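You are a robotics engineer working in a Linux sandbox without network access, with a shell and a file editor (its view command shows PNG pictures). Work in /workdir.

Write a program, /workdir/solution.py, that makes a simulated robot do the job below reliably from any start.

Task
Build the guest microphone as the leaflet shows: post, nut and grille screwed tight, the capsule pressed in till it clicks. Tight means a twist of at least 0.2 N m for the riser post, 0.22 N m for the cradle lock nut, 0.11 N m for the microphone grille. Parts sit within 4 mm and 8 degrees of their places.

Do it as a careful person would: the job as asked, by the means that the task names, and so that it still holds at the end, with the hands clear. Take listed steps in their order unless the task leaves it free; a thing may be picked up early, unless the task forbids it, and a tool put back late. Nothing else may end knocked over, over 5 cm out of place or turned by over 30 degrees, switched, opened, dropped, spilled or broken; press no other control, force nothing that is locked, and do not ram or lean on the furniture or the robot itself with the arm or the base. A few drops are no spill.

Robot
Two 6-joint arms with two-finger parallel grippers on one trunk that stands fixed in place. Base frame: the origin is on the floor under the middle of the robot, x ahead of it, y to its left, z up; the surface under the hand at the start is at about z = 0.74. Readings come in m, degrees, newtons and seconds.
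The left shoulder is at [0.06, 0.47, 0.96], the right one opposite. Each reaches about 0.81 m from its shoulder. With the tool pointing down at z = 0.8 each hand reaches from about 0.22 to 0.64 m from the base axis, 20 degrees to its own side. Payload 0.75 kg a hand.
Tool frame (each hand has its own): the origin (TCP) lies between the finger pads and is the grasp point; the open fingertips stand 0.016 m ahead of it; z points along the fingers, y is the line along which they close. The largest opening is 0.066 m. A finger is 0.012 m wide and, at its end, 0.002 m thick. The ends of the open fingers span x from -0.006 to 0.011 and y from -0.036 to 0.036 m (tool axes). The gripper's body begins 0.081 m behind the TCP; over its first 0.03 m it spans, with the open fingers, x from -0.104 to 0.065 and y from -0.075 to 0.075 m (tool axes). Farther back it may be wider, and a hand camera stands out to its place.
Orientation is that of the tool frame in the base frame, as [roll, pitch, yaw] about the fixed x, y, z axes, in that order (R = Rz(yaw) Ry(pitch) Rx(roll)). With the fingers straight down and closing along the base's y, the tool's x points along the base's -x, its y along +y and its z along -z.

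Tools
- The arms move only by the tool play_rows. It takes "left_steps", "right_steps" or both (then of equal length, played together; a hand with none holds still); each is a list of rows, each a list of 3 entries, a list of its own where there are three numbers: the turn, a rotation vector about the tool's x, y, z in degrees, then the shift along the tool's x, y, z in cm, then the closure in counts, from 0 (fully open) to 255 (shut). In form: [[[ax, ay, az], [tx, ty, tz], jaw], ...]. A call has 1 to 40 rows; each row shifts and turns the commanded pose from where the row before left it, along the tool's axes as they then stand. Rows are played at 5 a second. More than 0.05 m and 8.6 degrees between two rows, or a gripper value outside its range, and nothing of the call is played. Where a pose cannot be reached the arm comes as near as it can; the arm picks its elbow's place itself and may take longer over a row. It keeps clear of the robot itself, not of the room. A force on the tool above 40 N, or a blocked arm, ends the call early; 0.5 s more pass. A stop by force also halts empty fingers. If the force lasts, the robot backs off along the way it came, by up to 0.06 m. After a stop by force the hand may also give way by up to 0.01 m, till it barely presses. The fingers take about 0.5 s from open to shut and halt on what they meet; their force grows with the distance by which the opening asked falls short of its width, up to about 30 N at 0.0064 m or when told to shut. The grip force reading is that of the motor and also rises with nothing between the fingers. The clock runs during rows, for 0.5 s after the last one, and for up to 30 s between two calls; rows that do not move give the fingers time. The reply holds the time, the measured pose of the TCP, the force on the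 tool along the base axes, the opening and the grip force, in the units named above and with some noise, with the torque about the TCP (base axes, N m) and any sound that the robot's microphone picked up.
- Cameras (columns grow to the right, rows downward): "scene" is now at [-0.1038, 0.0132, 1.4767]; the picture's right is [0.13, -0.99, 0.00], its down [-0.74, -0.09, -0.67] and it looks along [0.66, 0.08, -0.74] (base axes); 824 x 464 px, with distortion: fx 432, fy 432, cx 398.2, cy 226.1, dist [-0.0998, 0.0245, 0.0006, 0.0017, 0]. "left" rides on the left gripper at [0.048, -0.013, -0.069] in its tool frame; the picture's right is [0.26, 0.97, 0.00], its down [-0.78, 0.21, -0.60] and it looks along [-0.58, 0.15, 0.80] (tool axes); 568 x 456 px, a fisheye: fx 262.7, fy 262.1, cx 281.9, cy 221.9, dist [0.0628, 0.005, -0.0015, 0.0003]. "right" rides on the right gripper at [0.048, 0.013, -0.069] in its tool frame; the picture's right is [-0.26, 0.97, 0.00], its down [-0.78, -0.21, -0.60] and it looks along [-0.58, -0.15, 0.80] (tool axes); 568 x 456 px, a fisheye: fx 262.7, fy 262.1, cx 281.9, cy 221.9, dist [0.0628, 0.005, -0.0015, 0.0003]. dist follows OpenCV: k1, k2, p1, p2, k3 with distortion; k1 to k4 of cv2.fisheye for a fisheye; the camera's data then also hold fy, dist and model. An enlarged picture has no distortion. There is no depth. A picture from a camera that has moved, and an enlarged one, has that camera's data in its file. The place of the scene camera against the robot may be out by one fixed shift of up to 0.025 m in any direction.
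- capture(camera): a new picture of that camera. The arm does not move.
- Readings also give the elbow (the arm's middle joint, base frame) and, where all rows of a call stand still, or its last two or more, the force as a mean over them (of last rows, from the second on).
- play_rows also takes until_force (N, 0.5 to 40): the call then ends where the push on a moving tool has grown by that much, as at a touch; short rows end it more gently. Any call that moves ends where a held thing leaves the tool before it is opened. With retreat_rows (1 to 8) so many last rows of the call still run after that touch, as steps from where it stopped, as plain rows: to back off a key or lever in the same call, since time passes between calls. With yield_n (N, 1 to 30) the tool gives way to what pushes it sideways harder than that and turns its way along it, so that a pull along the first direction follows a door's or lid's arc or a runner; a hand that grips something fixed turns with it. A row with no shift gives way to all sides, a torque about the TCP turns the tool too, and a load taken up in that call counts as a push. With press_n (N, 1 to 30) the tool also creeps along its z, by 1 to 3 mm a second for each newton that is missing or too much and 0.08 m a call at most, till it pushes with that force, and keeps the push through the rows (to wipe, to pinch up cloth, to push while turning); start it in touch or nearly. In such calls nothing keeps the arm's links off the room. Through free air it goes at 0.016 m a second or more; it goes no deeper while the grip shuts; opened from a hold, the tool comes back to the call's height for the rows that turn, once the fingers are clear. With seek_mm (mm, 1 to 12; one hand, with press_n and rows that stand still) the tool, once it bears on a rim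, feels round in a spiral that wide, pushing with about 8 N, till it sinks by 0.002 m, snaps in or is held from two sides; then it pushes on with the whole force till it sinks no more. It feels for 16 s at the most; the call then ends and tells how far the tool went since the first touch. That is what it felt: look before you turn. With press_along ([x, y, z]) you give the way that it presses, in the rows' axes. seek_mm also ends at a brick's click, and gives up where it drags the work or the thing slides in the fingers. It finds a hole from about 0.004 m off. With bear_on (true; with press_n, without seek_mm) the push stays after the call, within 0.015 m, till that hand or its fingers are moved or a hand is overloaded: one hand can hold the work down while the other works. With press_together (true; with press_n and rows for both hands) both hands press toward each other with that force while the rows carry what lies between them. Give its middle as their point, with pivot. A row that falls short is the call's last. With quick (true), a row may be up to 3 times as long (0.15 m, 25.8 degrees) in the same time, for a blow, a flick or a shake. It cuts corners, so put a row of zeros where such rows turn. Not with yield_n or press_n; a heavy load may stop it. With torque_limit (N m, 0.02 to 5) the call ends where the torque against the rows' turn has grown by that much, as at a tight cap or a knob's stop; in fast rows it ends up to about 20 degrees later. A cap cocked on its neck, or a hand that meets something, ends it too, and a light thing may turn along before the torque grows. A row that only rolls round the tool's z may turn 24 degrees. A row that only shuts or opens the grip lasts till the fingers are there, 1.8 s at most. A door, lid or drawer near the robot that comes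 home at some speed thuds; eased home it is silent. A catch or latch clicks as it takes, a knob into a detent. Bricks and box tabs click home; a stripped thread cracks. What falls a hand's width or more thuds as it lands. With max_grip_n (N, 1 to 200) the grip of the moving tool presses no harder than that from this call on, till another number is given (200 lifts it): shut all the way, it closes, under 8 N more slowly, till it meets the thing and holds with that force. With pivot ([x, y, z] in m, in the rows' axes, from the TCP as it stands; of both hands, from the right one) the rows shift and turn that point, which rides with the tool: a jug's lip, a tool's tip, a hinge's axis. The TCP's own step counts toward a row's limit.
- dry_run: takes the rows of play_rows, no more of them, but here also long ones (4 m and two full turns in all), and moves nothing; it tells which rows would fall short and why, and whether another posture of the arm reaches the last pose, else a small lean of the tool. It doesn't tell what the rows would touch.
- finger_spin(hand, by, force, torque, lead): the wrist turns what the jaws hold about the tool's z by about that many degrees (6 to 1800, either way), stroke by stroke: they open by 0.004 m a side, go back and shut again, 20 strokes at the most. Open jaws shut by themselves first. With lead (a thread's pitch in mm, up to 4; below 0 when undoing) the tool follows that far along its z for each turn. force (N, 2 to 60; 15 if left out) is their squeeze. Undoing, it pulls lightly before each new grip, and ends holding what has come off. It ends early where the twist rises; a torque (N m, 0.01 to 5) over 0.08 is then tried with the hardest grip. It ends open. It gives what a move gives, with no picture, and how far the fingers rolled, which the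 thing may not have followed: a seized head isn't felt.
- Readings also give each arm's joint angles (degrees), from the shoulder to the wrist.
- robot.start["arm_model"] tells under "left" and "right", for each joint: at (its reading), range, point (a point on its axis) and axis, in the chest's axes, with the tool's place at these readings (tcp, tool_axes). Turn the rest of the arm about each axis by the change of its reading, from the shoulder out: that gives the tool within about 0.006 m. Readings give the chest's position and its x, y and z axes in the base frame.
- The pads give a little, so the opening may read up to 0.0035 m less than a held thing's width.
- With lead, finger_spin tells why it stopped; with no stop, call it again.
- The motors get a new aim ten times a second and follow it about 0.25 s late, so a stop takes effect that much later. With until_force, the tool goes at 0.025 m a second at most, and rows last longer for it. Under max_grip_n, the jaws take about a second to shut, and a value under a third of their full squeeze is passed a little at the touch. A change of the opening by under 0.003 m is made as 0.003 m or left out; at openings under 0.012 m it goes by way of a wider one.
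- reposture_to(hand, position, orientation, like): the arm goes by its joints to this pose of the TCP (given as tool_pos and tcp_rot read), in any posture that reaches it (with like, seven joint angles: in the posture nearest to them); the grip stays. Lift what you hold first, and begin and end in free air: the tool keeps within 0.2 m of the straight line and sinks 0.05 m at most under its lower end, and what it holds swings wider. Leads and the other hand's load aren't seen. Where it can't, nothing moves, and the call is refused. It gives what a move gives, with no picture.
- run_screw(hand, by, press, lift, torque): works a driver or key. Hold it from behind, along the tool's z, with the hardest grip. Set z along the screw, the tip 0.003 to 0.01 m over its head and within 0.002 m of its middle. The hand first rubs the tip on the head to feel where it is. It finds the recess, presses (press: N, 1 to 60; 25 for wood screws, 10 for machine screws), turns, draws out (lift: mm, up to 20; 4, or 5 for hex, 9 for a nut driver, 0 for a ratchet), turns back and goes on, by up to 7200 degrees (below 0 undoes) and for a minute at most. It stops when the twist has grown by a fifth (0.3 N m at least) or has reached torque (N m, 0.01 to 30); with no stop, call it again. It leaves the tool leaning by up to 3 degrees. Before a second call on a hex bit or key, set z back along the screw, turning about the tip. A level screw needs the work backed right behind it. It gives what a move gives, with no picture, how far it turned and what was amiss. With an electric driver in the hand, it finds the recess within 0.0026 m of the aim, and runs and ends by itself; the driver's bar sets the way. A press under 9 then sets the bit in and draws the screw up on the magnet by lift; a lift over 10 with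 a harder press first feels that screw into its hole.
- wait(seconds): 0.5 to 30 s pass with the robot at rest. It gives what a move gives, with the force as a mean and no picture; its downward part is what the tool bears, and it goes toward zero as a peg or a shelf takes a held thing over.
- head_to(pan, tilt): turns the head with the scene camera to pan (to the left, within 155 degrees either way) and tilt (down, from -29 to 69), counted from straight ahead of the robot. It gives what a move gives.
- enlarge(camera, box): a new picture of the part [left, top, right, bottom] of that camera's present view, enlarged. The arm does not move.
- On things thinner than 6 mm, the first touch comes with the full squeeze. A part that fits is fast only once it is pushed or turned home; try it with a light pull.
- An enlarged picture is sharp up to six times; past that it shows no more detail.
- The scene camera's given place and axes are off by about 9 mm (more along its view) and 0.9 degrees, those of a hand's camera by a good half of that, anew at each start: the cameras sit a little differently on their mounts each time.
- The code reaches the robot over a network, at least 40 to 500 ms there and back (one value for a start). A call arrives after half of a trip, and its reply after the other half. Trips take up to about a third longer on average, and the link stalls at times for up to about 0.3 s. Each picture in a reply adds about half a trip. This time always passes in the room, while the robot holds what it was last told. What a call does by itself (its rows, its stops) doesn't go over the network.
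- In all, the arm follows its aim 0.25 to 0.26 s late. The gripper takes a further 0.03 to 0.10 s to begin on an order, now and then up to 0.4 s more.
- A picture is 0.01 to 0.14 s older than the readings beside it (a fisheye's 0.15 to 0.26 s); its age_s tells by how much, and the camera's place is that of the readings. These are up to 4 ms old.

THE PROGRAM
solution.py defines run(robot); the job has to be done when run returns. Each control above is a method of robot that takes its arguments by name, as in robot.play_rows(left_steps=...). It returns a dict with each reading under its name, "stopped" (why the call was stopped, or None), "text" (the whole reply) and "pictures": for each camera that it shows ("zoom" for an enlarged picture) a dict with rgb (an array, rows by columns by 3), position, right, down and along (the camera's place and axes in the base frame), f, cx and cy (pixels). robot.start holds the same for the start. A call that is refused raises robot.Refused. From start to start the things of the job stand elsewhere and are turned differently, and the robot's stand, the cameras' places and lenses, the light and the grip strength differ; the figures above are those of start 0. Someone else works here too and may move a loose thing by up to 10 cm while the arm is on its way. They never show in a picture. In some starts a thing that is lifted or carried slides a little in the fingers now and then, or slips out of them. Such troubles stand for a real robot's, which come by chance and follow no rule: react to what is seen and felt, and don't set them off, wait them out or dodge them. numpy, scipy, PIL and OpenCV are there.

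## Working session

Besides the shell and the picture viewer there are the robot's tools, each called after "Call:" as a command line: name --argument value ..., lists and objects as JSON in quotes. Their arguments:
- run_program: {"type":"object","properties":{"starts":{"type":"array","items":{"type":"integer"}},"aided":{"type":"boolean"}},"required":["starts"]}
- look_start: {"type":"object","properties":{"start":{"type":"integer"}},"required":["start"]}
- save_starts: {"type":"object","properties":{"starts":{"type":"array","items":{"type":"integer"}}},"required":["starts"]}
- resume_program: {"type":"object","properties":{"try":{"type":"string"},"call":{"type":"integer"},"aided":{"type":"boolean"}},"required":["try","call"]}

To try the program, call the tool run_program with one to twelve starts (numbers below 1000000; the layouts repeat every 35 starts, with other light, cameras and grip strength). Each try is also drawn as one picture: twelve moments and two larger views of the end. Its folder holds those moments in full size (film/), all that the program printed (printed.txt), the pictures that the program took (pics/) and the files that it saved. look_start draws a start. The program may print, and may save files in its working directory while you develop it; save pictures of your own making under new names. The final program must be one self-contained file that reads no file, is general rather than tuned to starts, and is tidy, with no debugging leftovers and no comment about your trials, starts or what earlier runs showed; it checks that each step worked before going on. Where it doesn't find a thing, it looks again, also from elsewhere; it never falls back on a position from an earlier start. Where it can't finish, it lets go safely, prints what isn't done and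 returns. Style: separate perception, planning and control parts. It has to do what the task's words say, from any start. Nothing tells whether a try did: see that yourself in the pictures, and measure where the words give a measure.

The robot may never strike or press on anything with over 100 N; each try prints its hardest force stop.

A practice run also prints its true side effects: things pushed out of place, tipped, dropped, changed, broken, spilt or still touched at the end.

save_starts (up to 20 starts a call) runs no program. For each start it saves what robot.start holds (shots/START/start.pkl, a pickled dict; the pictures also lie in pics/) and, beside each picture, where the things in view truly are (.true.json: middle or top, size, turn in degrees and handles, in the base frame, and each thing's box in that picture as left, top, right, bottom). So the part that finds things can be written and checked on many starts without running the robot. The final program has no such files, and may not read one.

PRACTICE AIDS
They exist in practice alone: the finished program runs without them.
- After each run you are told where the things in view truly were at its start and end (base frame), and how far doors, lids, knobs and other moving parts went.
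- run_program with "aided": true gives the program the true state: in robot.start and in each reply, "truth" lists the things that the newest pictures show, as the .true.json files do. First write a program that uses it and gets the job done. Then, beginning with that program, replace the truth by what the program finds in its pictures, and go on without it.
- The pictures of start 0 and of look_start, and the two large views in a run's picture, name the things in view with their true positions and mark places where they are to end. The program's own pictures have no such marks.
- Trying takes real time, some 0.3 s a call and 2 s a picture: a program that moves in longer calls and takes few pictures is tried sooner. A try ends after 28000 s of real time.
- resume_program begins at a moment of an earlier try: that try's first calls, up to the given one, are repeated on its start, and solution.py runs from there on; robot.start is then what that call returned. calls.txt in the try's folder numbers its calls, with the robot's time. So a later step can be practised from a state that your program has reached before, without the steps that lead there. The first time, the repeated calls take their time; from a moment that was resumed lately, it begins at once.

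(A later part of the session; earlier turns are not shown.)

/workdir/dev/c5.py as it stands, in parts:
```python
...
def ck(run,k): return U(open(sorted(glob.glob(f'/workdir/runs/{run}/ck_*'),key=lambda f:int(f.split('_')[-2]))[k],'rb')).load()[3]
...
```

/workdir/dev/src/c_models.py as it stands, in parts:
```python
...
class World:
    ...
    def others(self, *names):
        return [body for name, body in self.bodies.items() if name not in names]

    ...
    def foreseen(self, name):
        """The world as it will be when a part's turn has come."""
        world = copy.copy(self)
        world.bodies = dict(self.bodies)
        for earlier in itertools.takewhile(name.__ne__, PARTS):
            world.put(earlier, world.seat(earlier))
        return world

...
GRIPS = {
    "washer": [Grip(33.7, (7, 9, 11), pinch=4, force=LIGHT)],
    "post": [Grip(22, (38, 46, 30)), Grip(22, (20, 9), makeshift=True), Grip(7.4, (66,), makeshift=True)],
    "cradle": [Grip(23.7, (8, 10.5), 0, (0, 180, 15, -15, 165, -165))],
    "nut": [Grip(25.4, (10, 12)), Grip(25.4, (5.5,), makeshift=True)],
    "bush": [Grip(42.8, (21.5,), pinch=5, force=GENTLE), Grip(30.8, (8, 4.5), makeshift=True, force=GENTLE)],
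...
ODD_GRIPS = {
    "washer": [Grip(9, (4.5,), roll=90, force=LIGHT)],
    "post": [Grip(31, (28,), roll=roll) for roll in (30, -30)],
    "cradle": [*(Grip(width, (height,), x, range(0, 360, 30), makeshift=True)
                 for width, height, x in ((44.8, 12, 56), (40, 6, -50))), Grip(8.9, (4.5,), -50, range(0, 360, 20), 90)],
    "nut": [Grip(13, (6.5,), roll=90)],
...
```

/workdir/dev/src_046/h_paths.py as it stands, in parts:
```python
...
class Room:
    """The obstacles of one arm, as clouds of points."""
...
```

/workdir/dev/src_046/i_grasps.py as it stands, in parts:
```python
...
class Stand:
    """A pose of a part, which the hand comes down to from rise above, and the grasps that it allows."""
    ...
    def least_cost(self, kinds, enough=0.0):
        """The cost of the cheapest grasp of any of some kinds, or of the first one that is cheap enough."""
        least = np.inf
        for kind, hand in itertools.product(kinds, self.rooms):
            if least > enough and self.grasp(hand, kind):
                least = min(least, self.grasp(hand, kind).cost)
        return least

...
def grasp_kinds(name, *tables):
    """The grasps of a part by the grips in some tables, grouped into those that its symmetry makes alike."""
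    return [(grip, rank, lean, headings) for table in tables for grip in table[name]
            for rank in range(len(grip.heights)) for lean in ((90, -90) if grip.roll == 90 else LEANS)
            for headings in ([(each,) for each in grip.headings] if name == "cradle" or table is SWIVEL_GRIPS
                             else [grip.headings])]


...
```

Call:
run_program --starts '[32,33,34,59,61,51,64,65,66,45,48,38]'

```text
start 32: the program ran to its end; ended at 2307 s after 1120 calls; force stops 0; side effects: none; picture: runs/046_start32/film.png
truly, at the start (base frame, m): red damping washer middle [0.376, 0.217, 0.754], turned -120.0 degrees; grey shock cradle middle [0.412, 0.366, 0.759], turned 115.0 degrees; red cradle bush middle [0.572, 0.322, 0.762], turned 3.0 degrees; microphone barrel middle [0.478, -0.251, 0.809], turned -113.0 degrees; teal station flag middle [0.405, -0.144, 0.766], turned 91.0 degrees; yellow marker ring middle [0.274, -0.216, 0.755], turned 106.0 degrees; foam windscreen middle [0.544, 0.187, 0.776], turned 8.0 degrees; riser post middle [0.514, 0.358, 0.761], turned 145.0 degrees; cradle lock nut middle [0.533, 0.258, 0.756], turned 133.0 degrees; microphone capsule middle [0.337, -0.094, 0.761], turned 19.0 degrees; microphone grille middle [0.484, -0.358, 0.774], turned 60.0 degrees; beige parts board middle [0.415, 0.035, 0.76], turned -90.0 degrees; cast microphone foot middle [0.455, 0.035, 0.772], turned -90.0 degrees
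truly, at the end (base frame, m): red damping washer middle [0.455, 0.042, 0.778], turned -56.0 degrees; grey shock cradle middle [0.455, 0.037, 0.848], turned -89.0 degrees; red cradle bush middle [0.456, -0.014, 0.853], turned -19.0 degrees; microphone barrel middle [0.456, -0.014, 0.87], turned -105.0 degrees; teal station flag middle [0.457, -0.013, 0.889], turned 180.0 degrees; yellow marker ring middle [0.457, -0.013, 0.91], turned 15.0 degrees; foam windscreen middle [0.456, -0.014, 0.956], turned -67.0 degrees; riser post middle [0.455, 0.041, 0.823], turned 39.0 degrees; cradle lock nut middle [0.455, 0.041, 0.856], turned 7.0 degrees; microphone grille middle [0.456, -0.014, 0.943], turned 84.0 degrees
The microphone is built.

start 33: the program ran to its end; ended at 2716 s after 1347 calls; force stops 0; side effects: none; picture: runs/046_start33/film.png
truly, at the start (base frame, m): red damping washer middle [0.486, 0.237, 0.754], turned 78.0 degrees; grey shock cradle middle [0.369, 0.205, 0.759], turned -107.0 degrees; red cradle bush middle [0.455, 0.362, 0.762], turned -180.0 degrees; microphone barrel middle [0.377, -0.442, 0.758], turned -179.0 degrees; teal station flag middle [0.334, -0.31, 0.766], turned 78.0 degrees; yellow marker ring middle [0.601, -0.23, 0.755], turned -15.0 degrees; foam windscreen middle [0.575, 0.17, 0.776], turned -90.0 degrees; riser post middle [0.457, 0.291, 0.761], turned -167.0 degrees; cradle lock nut middle [0.618, 0.325, 0.756], turned -51.0 degrees; microphone capsule middle [0.4, 0.001, 0.761], turned -136.0 degrees; microphone grille middle [0.362, -0.168, 0.774], turned 140.0 degrees; beige parts board middle [0.465, 0.035, 0.76], turned -90.0 degrees; cast microphone foot middle [0.505, 0.035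, 0.772], turned -90.0 degrees
truly, at the end (base frame, m): red damping washer middle [0.503, 0.039, 0.778], turned 15.0 degrees; grey shock cradle middle [0.504, 0.036, 0.848], turned -88.0 degrees; red cradle bush middle [0.506, -0.015, 0.853], turned -157.0 degrees; microphone barrel middle [0.505, -0.016, 0.87], turned -1.0 degrees; teal station flag middle [0.505, -0.016, 0.889], turned -89.0 degrees; yellow marker ring middle [0.505, -0.016, 0.91], turned -60.0 degrees; foam windscreen middle [0.505, -0.017, 0.956], turned -99.0 degrees; riser post middle [0.504, 0.04, 0.823], turned 78.0 degrees; cradle lock nut middle [0.504, 0.04, 0.856], turned 174.0 degrees; microphone grille middle [0.505, -0.016, 0.943], turned 31.0 degrees
The microphone is built.

start 34: the program ran to its end; ended at 2189 s after 1151 calls; force stops 0; side effects: none; picture: runs/046_start34/film.png
truly, at the start (base frame, m): red damping washer middle [0.454, 0.329, 0.754], turned 24.0 degrees; grey shock cradle middle [0.367, 0.25, 0.759], turned -87.0 degrees; red cradle bush middle [0.584, 0.28, 0.762], turned 168.0 degrees; microphone barrel middle [0.409, -0.153, 0.809], turned 0.0 degrees; teal station flag middle [0.359, 0.011, 0.766], turned -148.0 degrees; yellow marker ring middle [0.346, -0.394, 0.755], turned 83.0 degrees; foam windscreen middle [0.488, 0.25, 0.776], turned 11.0 degrees; riser post middle [0.645, 0.111, 0.753], turned -75.0 degrees; cradle lock nut middle [0.418, 0.139, 0.756], turned -57.0 degrees; microphone capsule middle [0.31, -0.207, 0.761], turned 93.0 degrees; microphone grille middle [0.544, -0.301, 0.774], turned -9.0 degrees; beige parts board middle [0.465, -0.015, 0.76], turned -90.0 degrees; cast microphone foot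 middle [0.505, -0.015, 0.772], turned -90.0 degrees
truly, at the end (base frame, m): red damping washer middle [0.509, -0.012, 0.778], turned 28.0 degrees; grey shock cradle middle [0.508, -0.017, 0.848], turned -90.0 degrees; red cradle bush middle [0.509, -0.068, 0.853], turned 147.0 degrees; microphone barrel middle [0.51, -0.068, 0.87], turned -84.0 degrees; teal station flag middle [0.51, -0.067, 0.889], turned -180.0 degrees; yellow marker ring middle [0.509, -0.067, 0.91], turned -56.0 degrees; foam windscreen middle [0.51, -0.069, 0.956], turned 10.0 degrees; riser post middle [0.508, -0.012, 0.823], turned -85.0 degrees; cradle lock nut middle [0.508, -0.012, 0.856], turned 179.0 degrees; microphone grille middle [0.51, -0.068, 0.943], turned 7.0 degrees
The microphone is built.

start 59: the program ran to its end; ended at 2391 s after 1170 calls; force stops 0; side effects: none; picture: runs/046_start59/film.png
truly, at the start (base frame, m): red damping washer middle [0.373, 0.239, 0.754], turned -60.0 degrees; grey shock cradle middle [0.421, 0.306, 0.759], turned 2.0 degrees; red cradle bush middle [0.613, 0.34, 0.762], turned -136.0 degrees; microphone barrel middle [0.615, -0.081, 0.809], turned -114.0 degrees; teal station flag middle [0.331, -0.057, 0.766], turned -50.0 degrees; yellow marker ring middle [0.401, -0.097, 0.755], turned 94.0 degrees; foam windscreen middle [0.405, 0.405, 0.776], turned 154.0 degrees; riser post middle [0.466, 0.393, 0.761], turned -107.0 degrees; cradle lock nut middle [0.535, 0.202, 0.756], turned 37.0 degrees; microphone capsule middle [0.451, -0.338, 0.761], turned -138.0 degrees; microphone grille middle [0.575, -0.357, 0.774], turned 4.0 degrees; beige parts board middle [0.465, 0.035, 0.76], turned -90.0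 degrees; cast microphone foot middle [0.505, 0.035, 0.772], turned -90.0 degrees
truly, at the end (base frame, m): red damping washer middle [0.506, 0.036, 0.778], turned 152.0 degrees; grey shock cradle middle [0.505, 0.032, 0.848], turned -89.0 degrees; red cradle bush middle [0.507, -0.02, 0.853], turned -95.0 degrees; microphone barrel middle [0.507, -0.019, 0.87], turned -162.0 degrees; teal station flag middle [0.507, -0.019, 0.889], turned -91.0 degrees; yellow marker ring middle [0.507, -0.018, 0.91], turned 0.0 degrees; foam windscreen middle [0.508, -0.018, 0.956], turned -136.0 degrees; riser post middle [0.506, 0.036, 0.823], turned 43.0 degrees; cradle lock nut middle [0.506, 0.036, 0.856], turned 1.0 degrees; microphone grille middle [0.507, -0.019, 0.943], turned 134.0 degrees
Trying again: the windscreen is not where it was thought to be.
The microphone is built.

start 61: the program ran to its end; ended at 1623 s after 878 calls; force stops 0; side effects: none; picture: runs/046_start61/film.png
truly, at the start (base frame, m): red damping washer middle [0.421, 0.351, 0.754], turned -161.0 degrees; grey shock cradle middle [0.324, 0.283, 0.759], turned 118.0 degrees; red cradle bush middle [0.439, 0.292, 0.762], turned 99.0 degrees; microphone barrel middle [0.305, 0.001, 0.809], turned 10.0 degrees; teal station flag middle [0.492, -0.091, 0.766], turned -20.0 degrees; yellow marker ring middle [0.312, 0.071, 0.755], turned 139.0 degrees; foam windscreen middle [0.594, 0.17, 0.772], turned -45.0 degrees; riser post middle [0.528, 0.405, 0.761], turned 132.0 degrees; cradle lock nut middle [0.494, 0.189, 0.756], turned -37.0 degrees; microphone capsule middle [0.529, -0.183, 0.761], turned 55.0 degrees; microphone grille middle [0.321, -0.11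, 0.774], turned 165.0 degrees; beige parts board middle [0.415, 0.035, 0.76], turned -90.0 degrees; cast microphone foot middle [0.455, 0.035, 0.772], turned -90.0 degrees
truly, at the end (base frame, m): red damping washer middle [0.454, 0.033, 0.778], turned -161.0 degrees; grey shock cradle middle [0.455, 0.029, 0.848], turned -88.0 degrees; red cradle bush middle [0.457, -0.022, 0.853], turned 89.0 degrees; microphone barrel middle [0.457, -0.021, 0.87], turned -90.0 degrees; teal station flag middle [0.458, -0.021, 0.889], turned 0.0 degrees; yellow marker ring middle [0.458, -0.021, 0.91], turned 159.0 degrees; foam windscreen middle [0.595, 0.169, 0.772], turned -44.0 degrees; riser post middle [0.454, 0.034, 0.823], turned -10.0 degrees; cradle lock nut middle [0.454, 0.034, 0.856], turned -14.0 degrees; microphone capsule middle [0.529, -0.184, 0.762], turned -35.0 degrees; microphone grille middle [0.321, -0.11, 0.774], turned 165.0 degrees
Trying again: the fingers do not get round the washer.
Trying again: no grasp of the capsule is free.
Trying again: no grasp of the capsule is free.
Trying again: no grasp of the capsule is free.
Trying again: no grasp of the capsule is free.
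Trying again: no grasp of the capsule is free.
Trying again: no grasp of the capsule is free.
Trying again: no grasp of the capsule is free.
Trying again: no grasp of the capsule is free.
Trying again: no grasp of the capsule is free.
Trying again: no grasp of the capsule is free.
Trying again: no grasp of the capsule is free.
Trying again: no grasp of the capsule is free.
Trying again: no grasp of the capsule is free.
Trying again: no grasp of the capsule is free.
Giving up: no grasp of the capsule is free.
Not done: the capsule is not built in, the grille is not built in, the windscreen is not built in.

start 51: the program ran to its end; ended at 2524 s after 1367 calls; force stops 0; side effects: none; picture: runs/046_start51/film.png
truly, at the start (base frame, m): red damping washer middle [0.494, 0.14, 0.754], turned -94.0 degrees; grey shock cradle middle [0.401, 0.299, 0.759], turned -90.0 degrees; red cradle bush middle [0.654, 0.12, 0.758], turned -98.0 degrees; microphone barrel middle [0.486, -0.215, 0.809], turned 149.0 degrees; teal station flag middle [0.617, -0.27, 0.766], turned -85.0 degrees; yellow marker ring middle [0.328, -0.086, 0.755], turned -7.0 degrees; foam windscreen middle [0.605, 0.242, 0.776], turned 43.0 degrees; riser post middle [0.463, 0.316, 0.761], turned -172.0 degrees; cradle lock nut middle [0.455, 0.256, 0.756], turned -6.0 degrees; microphone capsule middle [0.317, -0.326, 0.761], turned 157.0 degrees; microphone grille middle [0.412, -0.242, 0.774], turned -128.0 degrees; beige parts board middle [0.465, -0.015, 0.76], turned -90.0 degrees; cast microphone foot middle [0.505, -0.015, 0.772], turned -90.0 degrees
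truly, at the end (base frame, m): red damping washer middle [0.506, -0.017, 0.778], turned 160.0 degrees; grey shock cradle middle [0.506, -0.022, 0.848], turned -96.0 degrees; red cradle bush middle [0.501, -0.073, 0.853], turned 171.0 degrees; microphone barrel middle [0.501, -0.073, 0.87], turned -137.0 degrees; teal station flag middle [0.5, -0.074, 0.889], turned -93.0 degrees; yellow marker ring middle [0.501, -0.073, 0.91], turned -59.0 degrees; foam windscreen middle [0.501, -0.071, 0.956], turned -23.0 degrees; riser post middle [0.506, -0.017, 0.823], turned 134.0 degrees; cradle lock nut middle [0.506, -0.017, 0.856], turned -65.0 degrees; microphone grille middle [0.501, -0.073, 0.943], turned -113.0 degrees
The microphone is built.

start 64: the program ran to its end; ended at 2769 s after 1389 calls; force stops 0; side effects: none; picture: runs/046_start64/film.png
truly, at the start (base frame, m): red damping washer middle [0.646, 0.33, 0.754], turned -115.0 degrees; grey shock cradle middle [0.435, 0.351, 0.759], turned -90.0 degrees; red cradle bush middle [0.506, 0.35, 0.762], turned 159.0 degrees; microphone barrel middle [0.417, 0.096, 0.809], turned -10.0 degrees; teal station flag middle [0.374, -0.321, 0.766], turned 158.0 degrees; yellow marker ring middle [0.547, -0.124, 0.755], turned -95.0 degrees; foam windscreen middle [0.65, 0.257, 0.776], turned 173.0 degrees; riser post middle [0.54, 0.19, 0.761], turned 62.0 degrees; cradle lock nut middle [0.427, 0.236, 0.756], turned -137.0 degrees; microphone capsule middle [0.435, 0.031, 0.761], turned -94.0 degrees; microphone grille middle [0.47, -0.408, 0.76], turned -168.0 degrees; beige parts board middle [0.515, 0.035, 0.76], turned -90.0 degrees; cast microphone foot middle [0.555, 0.035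, 0.772], turned -90.0 degrees
truly, at the end (base frame, m): red damping washer middle [0.555, 0.04, 0.778], turned -141.0 degrees; grey shock cradle middle [0.555, 0.035, 0.848], turned -95.0 degrees; red cradle bush middle [0.55, -0.017, 0.853], turned 55.0 degrees; microphone barrel middle [0.55, -0.017, 0.87], turned -86.0 degrees; teal station flag middle [0.55, -0.017, 0.889], turned 88.0 degrees; yellow marker ring middle [0.55, -0.017, 0.91], turned -24.0 degrees; foam windscreen middle [0.55, -0.017, 0.956], turned 104.0 degrees; riser post middle [0.554, 0.04, 0.823], turned 104.0 degrees; cradle lock nut middle [0.554, 0.04, 0.856], turned 118.0 degrees; microphone grille middle [0.55, -0.017, 0.943], turned -99.0 degrees
The microphone is built.

start 65: the program ran to its end; ended at 2582 s after 1343 calls; force stops 0; side effects: none; picture: runs/046_start65/film.png
truly, at the start (base frame, m): red damping washer middle [0.428, 0.075, 0.754], turned 127.0 degrees; grey shock cradle middle [0.444, 0.216, 0.759], turned 157.0 degrees; red cradle bush middle [0.533, 0.069, 0.762], turned -44.0 degrees; microphone barrel middle [0.608, -0.388, 0.809], turned 25.0 degrees; teal station flag middle [0.412, -0.286, 0.766], turned -106.0 degrees; yellow marker ring middle [0.345, -0.031, 0.752], turned -129.0 degrees; foam windscreen middle [0.665, 0.15, 0.776], turned 176.0 degrees; riser post middle [0.66, 0.233, 0.761], turned -93.0 degrees; cradle lock nut middle [0.469, 0.301, 0.756], turned -79.0 degrees; microphone capsule middle [0.633, -0.301, 0.761], turned 2.0 degrees; microphone grille middle [0.546, -0.459, 0.774], turned -101.0 degrees; beige parts board middle [0.515, -0.065, 0.76], turned -90.0 degrees; cast microphone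 foot middle [0.555, -0.065, 0.772], turned -90.0 degrees
truly, at the end (base frame, m): red damping washer middle [0.554, -0.068, 0.778], turned 156.0 degrees; grey shock cradle middle [0.555, -0.072, 0.848], turned -88.0 degrees; red cradle bush middle [0.558, -0.125, 0.854], turned 5.0 degrees; microphone barrel middle [0.558, -0.125, 0.87], turned -34.0 degrees; teal station flag middle [0.558, -0.125, 0.889], turned -88.0 degrees; yellow marker ring middle [0.557, -0.125, 0.911], turned 57.0 degrees; foam windscreen middle [0.665, 0.149, 0.776], turned 176.0 degrees; riser post middle [0.554, -0.068, 0.823], turned 64.0 degrees; cradle lock nut middle [0.554, -0.068, 0.856], turned 178.0 degrees; microphone grille middle [0.557, -0.125, 0.946], turned -61.0 degrees
Trying again: the bush is not seen in the hand.
Trying again: no hand has room to turn the part.
Trying again: no hand has room to turn the part.
Trying again: no hand has room to turn the part.
Trying again: no hand has room to turn the part.
Trying again: no hand has room to turn the part.
Trying again: no hand has room to turn the part.
Trying again: no hand has room to turn the part.
Trying again: no hand has room to turn the part.
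Trying again: no hand has room to turn the part.
Trying again: no hand has room to turn the part.
Trying again: no hand has room to turn the part.
Trying again: no hand has room to turn the part.
Trying again: no hand has room to turn the part.
Giving up: no hand has room to turn the part.
Not done: the grille is not built in, the windscreen is not built in.

start 66: the program ran to its end; ended at 2482 s after 1225 calls; force stops 0; side effects: none; picture: runs/046_start66/film.png
truly, at the start (base frame, m): red damping washer middle [0.319, 0.369, 0.754], turned -47.0 degrees; grey shock cradle middle [0.401, 0.356, 0.759], turned 84.0 degrees; red cradle bush middle [0.444, 0.19, 0.762], turned -55.0 degrees; microphone barrel middle [0.31, -0.043, 0.809], turned -4.0 degrees; teal station flag middle [0.563, -0.088, 0.766], turned -19.0 degrees; yellow marker ring middle [0.465, -0.105, 0.755], turned -24.0 degrees; foam windscreen middle [0.536, 0.231, 0.776], turned -15.0 degrees; riser post middle [0.579, 0.302, 0.761], turned 8.0 degrees; cradle lock nut middle [0.385, 0.172, 0.756], turned 22.0 degrees; microphone capsule middle [0.332, -0.229, 0.761], turned 175.0 degrees; microphone grille middle [0.54, -0.326, 0.774], turned -134.0 degrees; beige parts board middle [0.415, 0.035, 0.76], turned -90.0 degrees; cast microphone foot middle [0.455, 0.035, 0.772], turned -90.0 degrees
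truly, at the end (base frame, m): red damping washer middle [0.454, 0.038, 0.778], turned 39.0 degrees; grey shock cradle middle [0.454, 0.035, 0.848], turned -89.0 degrees; red cradle bush middle [0.455, -0.016, 0.853], turned -162.0 degrees; microphone barrel middle [0.455, -0.015, 0.87], turned -25.0 degrees; teal station flag middle [0.456, -0.015, 0.889], turned 0.0 degrees; yellow marker ring middle [0.455, -0.015, 0.91], turned -14.0 degrees; foam windscreen middle [0.456, -0.015, 0.956], turned -41.0 degrees; riser post middle [0.454, 0.039, 0.823], turned 163.0 degrees; cradle lock nut middle [0.454, 0.039, 0.856], turned 56.0 degrees; microphone grille middle [0.455, -0.015, 0.943], turned 56.0 degrees; teal t-shirt middle [0.619, -0.534, 0.776], its own corners (two of the hem, then the upper outer ends) [[0.695, -0.537, 0.741], [0.612, -0.563, 0.741], [0.591, -0.445, 0.75], [0.674, -0.6, 0.741]], the middle of its top edge [0.536, -0.476, 0.742], 17% lying open
Trying again: the washer is not where it was thought to be.
Trying again: the grille left the right hand.
Trying again: the grille does not stand straight on its thread.
The microphone is built.

start 45: the program ran to its end; ended at 2970 s after 1343 calls; force stops 0; side effects: none; picture: runs/046_start45/film.png
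truly, at the start (base frame, m): red damping washer middle [0.539, 0.311, 0.754], turned 29.0 degrees; grey shock cradle middle [0.377, 0.248, 0.759], turned 105.0 degrees; red cradle bush middle [0.477, 0.352, 0.762], turned -13.0 degrees; microphone barrel middle [0.446, -0.193, 0.809], turned -2.0 degrees; teal station flag middle [0.343, -0.117, 0.766], turned 95.0 degrees; yellow marker ring middle [0.412, -0.299, 0.755], turned -107.0 degrees; foam windscreen middle [0.469, 0.123, 0.776], turned 68.0 degrees; riser post middle [0.625, 0.261, 0.761], turned 6.0 degrees; cradle lock nut middle [0.475, 0.243, 0.756], turned -74.0 degrees; microphone capsule middle [0.347, -0.237, 0.761], turned 118.0 degrees; microphone grille middle [0.607, -0.216, 0.774], turned 47.0 degrees; beige parts board middle [0.465, -0.015, 0.76], turned -90.0 degrees; cast microphone foot middle [0.505, -0.015, 0.772], turned -90.0 degrees; microphone leaflet middle [0.77, 0.372, 0.873], turned -88.0 degrees
truly, at the end (base frame, m): red damping washer middle [0.507, -0.011, 0.778], turned -98.0 degrees; grey shock cradle middle [0.507, -0.015, 0.848], turned -91.0 degrees; red cradle bush middle [0.506, -0.065, 0.853], turned -31.0 degrees; microphone barrel middle [0.506, -0.065, 0.87], turned 66.0 degrees; teal station flag middle [0.506, -0.064, 0.889], turned 0.0 degrees; yellow marker ring middle [0.506, -0.065, 0.91], turned -24.0 degrees; foam windscreen middle [0.505, -0.066, 0.956], turned -13.0 degrees; riser post middle [0.507, -0.011, 0.823], turned 134.0 degrees; cradle lock nut middle [0.507, -0.011, 0.856], turned -91.0 degrees; microphone grille middle [0.506, -0.065, 0.943], turned 56.0 degrees
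Trying again: the fingers do not get round the post.
The microphone is built.

start 48: the program ran to its end; ended at 1162 s after 492 calls; force stops 0; side effects: none; picture: runs/046_start48/film.png
truly, at the start (base frame, m): red damping washer middle [0.474, 0.121, 0.754], turned 145.0 degrees; grey shock cradle middle [0.366, 0.289, 0.759], turned 169.0 degrees; red cradle bush middle [0.504, 0.345, 0.762], turned 31.0 degrees; microphone barrel middle [0.348, -0.393, 0.809], turned 112.0 degrees; teal station flag middle [0.41, -0.24, 0.766], turned 90.0 degrees; yellow marker ring middle [0.628, -0.111, 0.755], turned 78.0 degrees; foam windscreen middle [0.575, 0.12, 0.776], turned -90.0 degrees; riser post middle [0.491, 0.171, 0.761], turned -92.0 degrees; cradle lock nut middle [0.547, 0.266, 0.756], turned -68.0 degrees; microphone capsule middle [0.326, -0.235, 0.762], turned 26.0 degrees; microphone grille middle [0.516, -0.321, 0.774], turned -97.0 degrees; beige parts board middle [0.465, -0.015, 0.76], turned -90.0 degrees; cast microphone foot middle [0.505, -0.015, 0.772], turned -90.0 degrees
truly, at the end (base frame, m): red damping washer middle [0.506, -0.016, 0.778], turned 173.0 degrees; grey shock cradle middle [0.48, 0.184, 0.77], turned -156.0 degrees; red cradle bush middle [0.504, 0.345, 0.762], turned 31.0 degrees; microphone barrel middle [0.348, -0.393, 0.809], turned 112.0 degrees; teal station flag middle [0.41, -0.24, 0.766], turned 90.0 degrees; yellow marker ring middle [0.63, -0.111, 0.754], turned 77.0 degrees; foam windscreen middle [0.575, 0.12, 0.776], turned -90.0 degrees; riser post middle [0.506, -0.015, 0.823], turned 88.0 degrees; cradle lock nut middle [0.547, 0.266, 0.756], turned -68.0 degrees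; microphone capsule middle [0.326, -0.235, 0.762], turned 26.0 degrees; microphone grille middle [0.516, -0.321, 0.774], turned -97.0 degrees
Trying again: the post is not where it was thought to be.
Trying again: the cradle left the left hand.
Trying again: the cradle is not where it was thought to be.
Trying again: no grasp of the cradle is free.
Trying again: no grasp of the cradle is free.
Trying again: no grasp of the cradle is free.
Trying again: no grasp of the cradle is free.
Trying again: no grasp of the cradle is free.
Trying again: no grasp of the cradle is free.
Trying again: no grasp of the cradle is free.
Trying again: no grasp of the cradle is free.
Trying again: no grasp of the cradle is free.
Trying again: no grasp of the cradle is free.
Trying again: no grasp of the cradle is free.
Trying again: no grasp of the cradle is free.
Giving up: no grasp of the cradle is free.
Not done: the cradle is not built in, the nut is not built in, the bush is not built in, the barrel is not built in, the flag is not built in, the ring is not built in, the capsule is not built in, the grille is not built in, the windscreen is not built in.

start 38: the program ran to its end; ended at 2123 s after 1164 calls; force stops 0; side effects: none; picture: runs/046_start38/film.png
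truly, at the start (base frame, m): red damping washer middle [0.592, 0.325, 0.754], turned 85.0 degrees; grey shock cradle middle [0.409, 0.447, 0.759], turned 17.0 degrees; red cradle bush middle [0.546, 0.418, 0.762], turned -26.0 degrees; microphone barrel middle [0.389, 0.118, 0.809], turned 109.0 degrees; teal station flag middle [0.632, 0.13, 0.765], turned -151.0 degrees; yellow marker ring middle [0.296, -0.238, 0.752], turned 144.0 degrees; foam windscreen middle [0.521, 0.254, 0.776], turned -65.0 degrees; riser post middle [0.489, 0.345, 0.761], turned -47.0 degrees; cradle lock nut middle [0.598, 0.271, 0.756], turned 94.0 degrees; microphone capsule middle [0.664, -0.088, 0.752], turned 147.0 degrees; microphone grille middle [0.594, -0.282, 0.774], turned -152.0 degrees; beige parts board middle [0.465, 0.085, 0.76], turned -90.0 degrees; cast microphone foot middle [0.505, 0.085, 0.772], turned -90.0 degrees
truly, at the end (base frame, m): red damping washer middle [0.503, 0.087, 0.778], turned -19.0 degrees; grey shock cradle middle [0.503, 0.084, 0.848], turned -90.0 degrees; red cradle bush middle [0.504, 0.031, 0.853], turned -153.0 degrees; microphone barrel middle [0.504, 0.032, 0.87], turned 177.0 degrees; teal station flag middle [0.504, 0.032, 0.889], turned -93.0 degrees; yellow marker ring middle [0.505, 0.032, 0.91], turned 40.0 degrees; foam windscreen middle [0.504, 0.031, 0.956], turned -77.0 degrees; riser post middle [0.503, 0.088, 0.823], turned 63.0 degrees; cradle lock nut middle [0.503, 0.088, 0.856], turned -26.0 degrees; microphone grille middle [0.504, 0.032, 0.943], turned -54.0 degrees
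Trying again: the fingers have not closed on the flag.
The microphone is built.
```

```bash
cd /workdir
cd dev; export OPENBLAS_NUM_THREADS=1; cat > c6.py <<'E'
from c5 import *
import json
J=ck('045_start26',2); W=J.world; b=W['capsule']; print('cap',b.middle*1e3,b.axis,'socket',W['barrel socket'].place*1e3,'flag',W['flag'].place*1e3)
kinds=grasp_kinds('capsule',GRIPS,ODD_GRIPS)
for w in (W,W.foreseen('capsule')):
    rooms={h:Room(w,a,w.others()) for h,a in J.arms.items()}; print(Stand(rooms,'capsule',b.pose).least_cost(kinds))
w=W.foreseen('capsule'); rooms={h:Room(w,a,w.others('barrel socket')) for h,a in J.arms.items()}; print('no socket',Stand(rooms,'capsule',b.pose).least_cost(kinds))
ims=[]
for s in (48,61):
    f=[f for f in sorted(glob.glob(f'/workdir/runs/046_start{s}/pics/*zoom*.png'))][-8:]
    f=[x for x in f if cv2.imread(x).shape[1]>700]; print([x[-14:] for x in f])
    ims.append(cv2.imread(f[-2 if s==48 else -1]))
cv2.imwrite('v/a.png',cv2.resize(np.vstack(ims),None,fx=.8,fy=.8,interpolation=cv2.INTER_AREA))
E
python c6.py
```

```text
cap [ 523.  -196.6  761.4] [-0.6 -0.8  0. ] socket [ 480.  -198.8  750. ] flag [ 487.4 -104.8  750. ]
inf
inf
no socket 0.9468005613411088
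['s/531_zoom.png', 's/532_zoom.png', 's/535_zoom.png', 's/536_zoom.png', 's/539_zoom.png', 's/540_zoom.png', 's/544_zoom.png', 's/545_zoom.png']
['s/925_zoom.png', 's/926_zoom.png', 's/929_zoom.png', 's/930_zoom.png', 's/933_zoom.png', 's/934_zoom.png', 's/937_zoom.png', 's/938_zoom.png']
```

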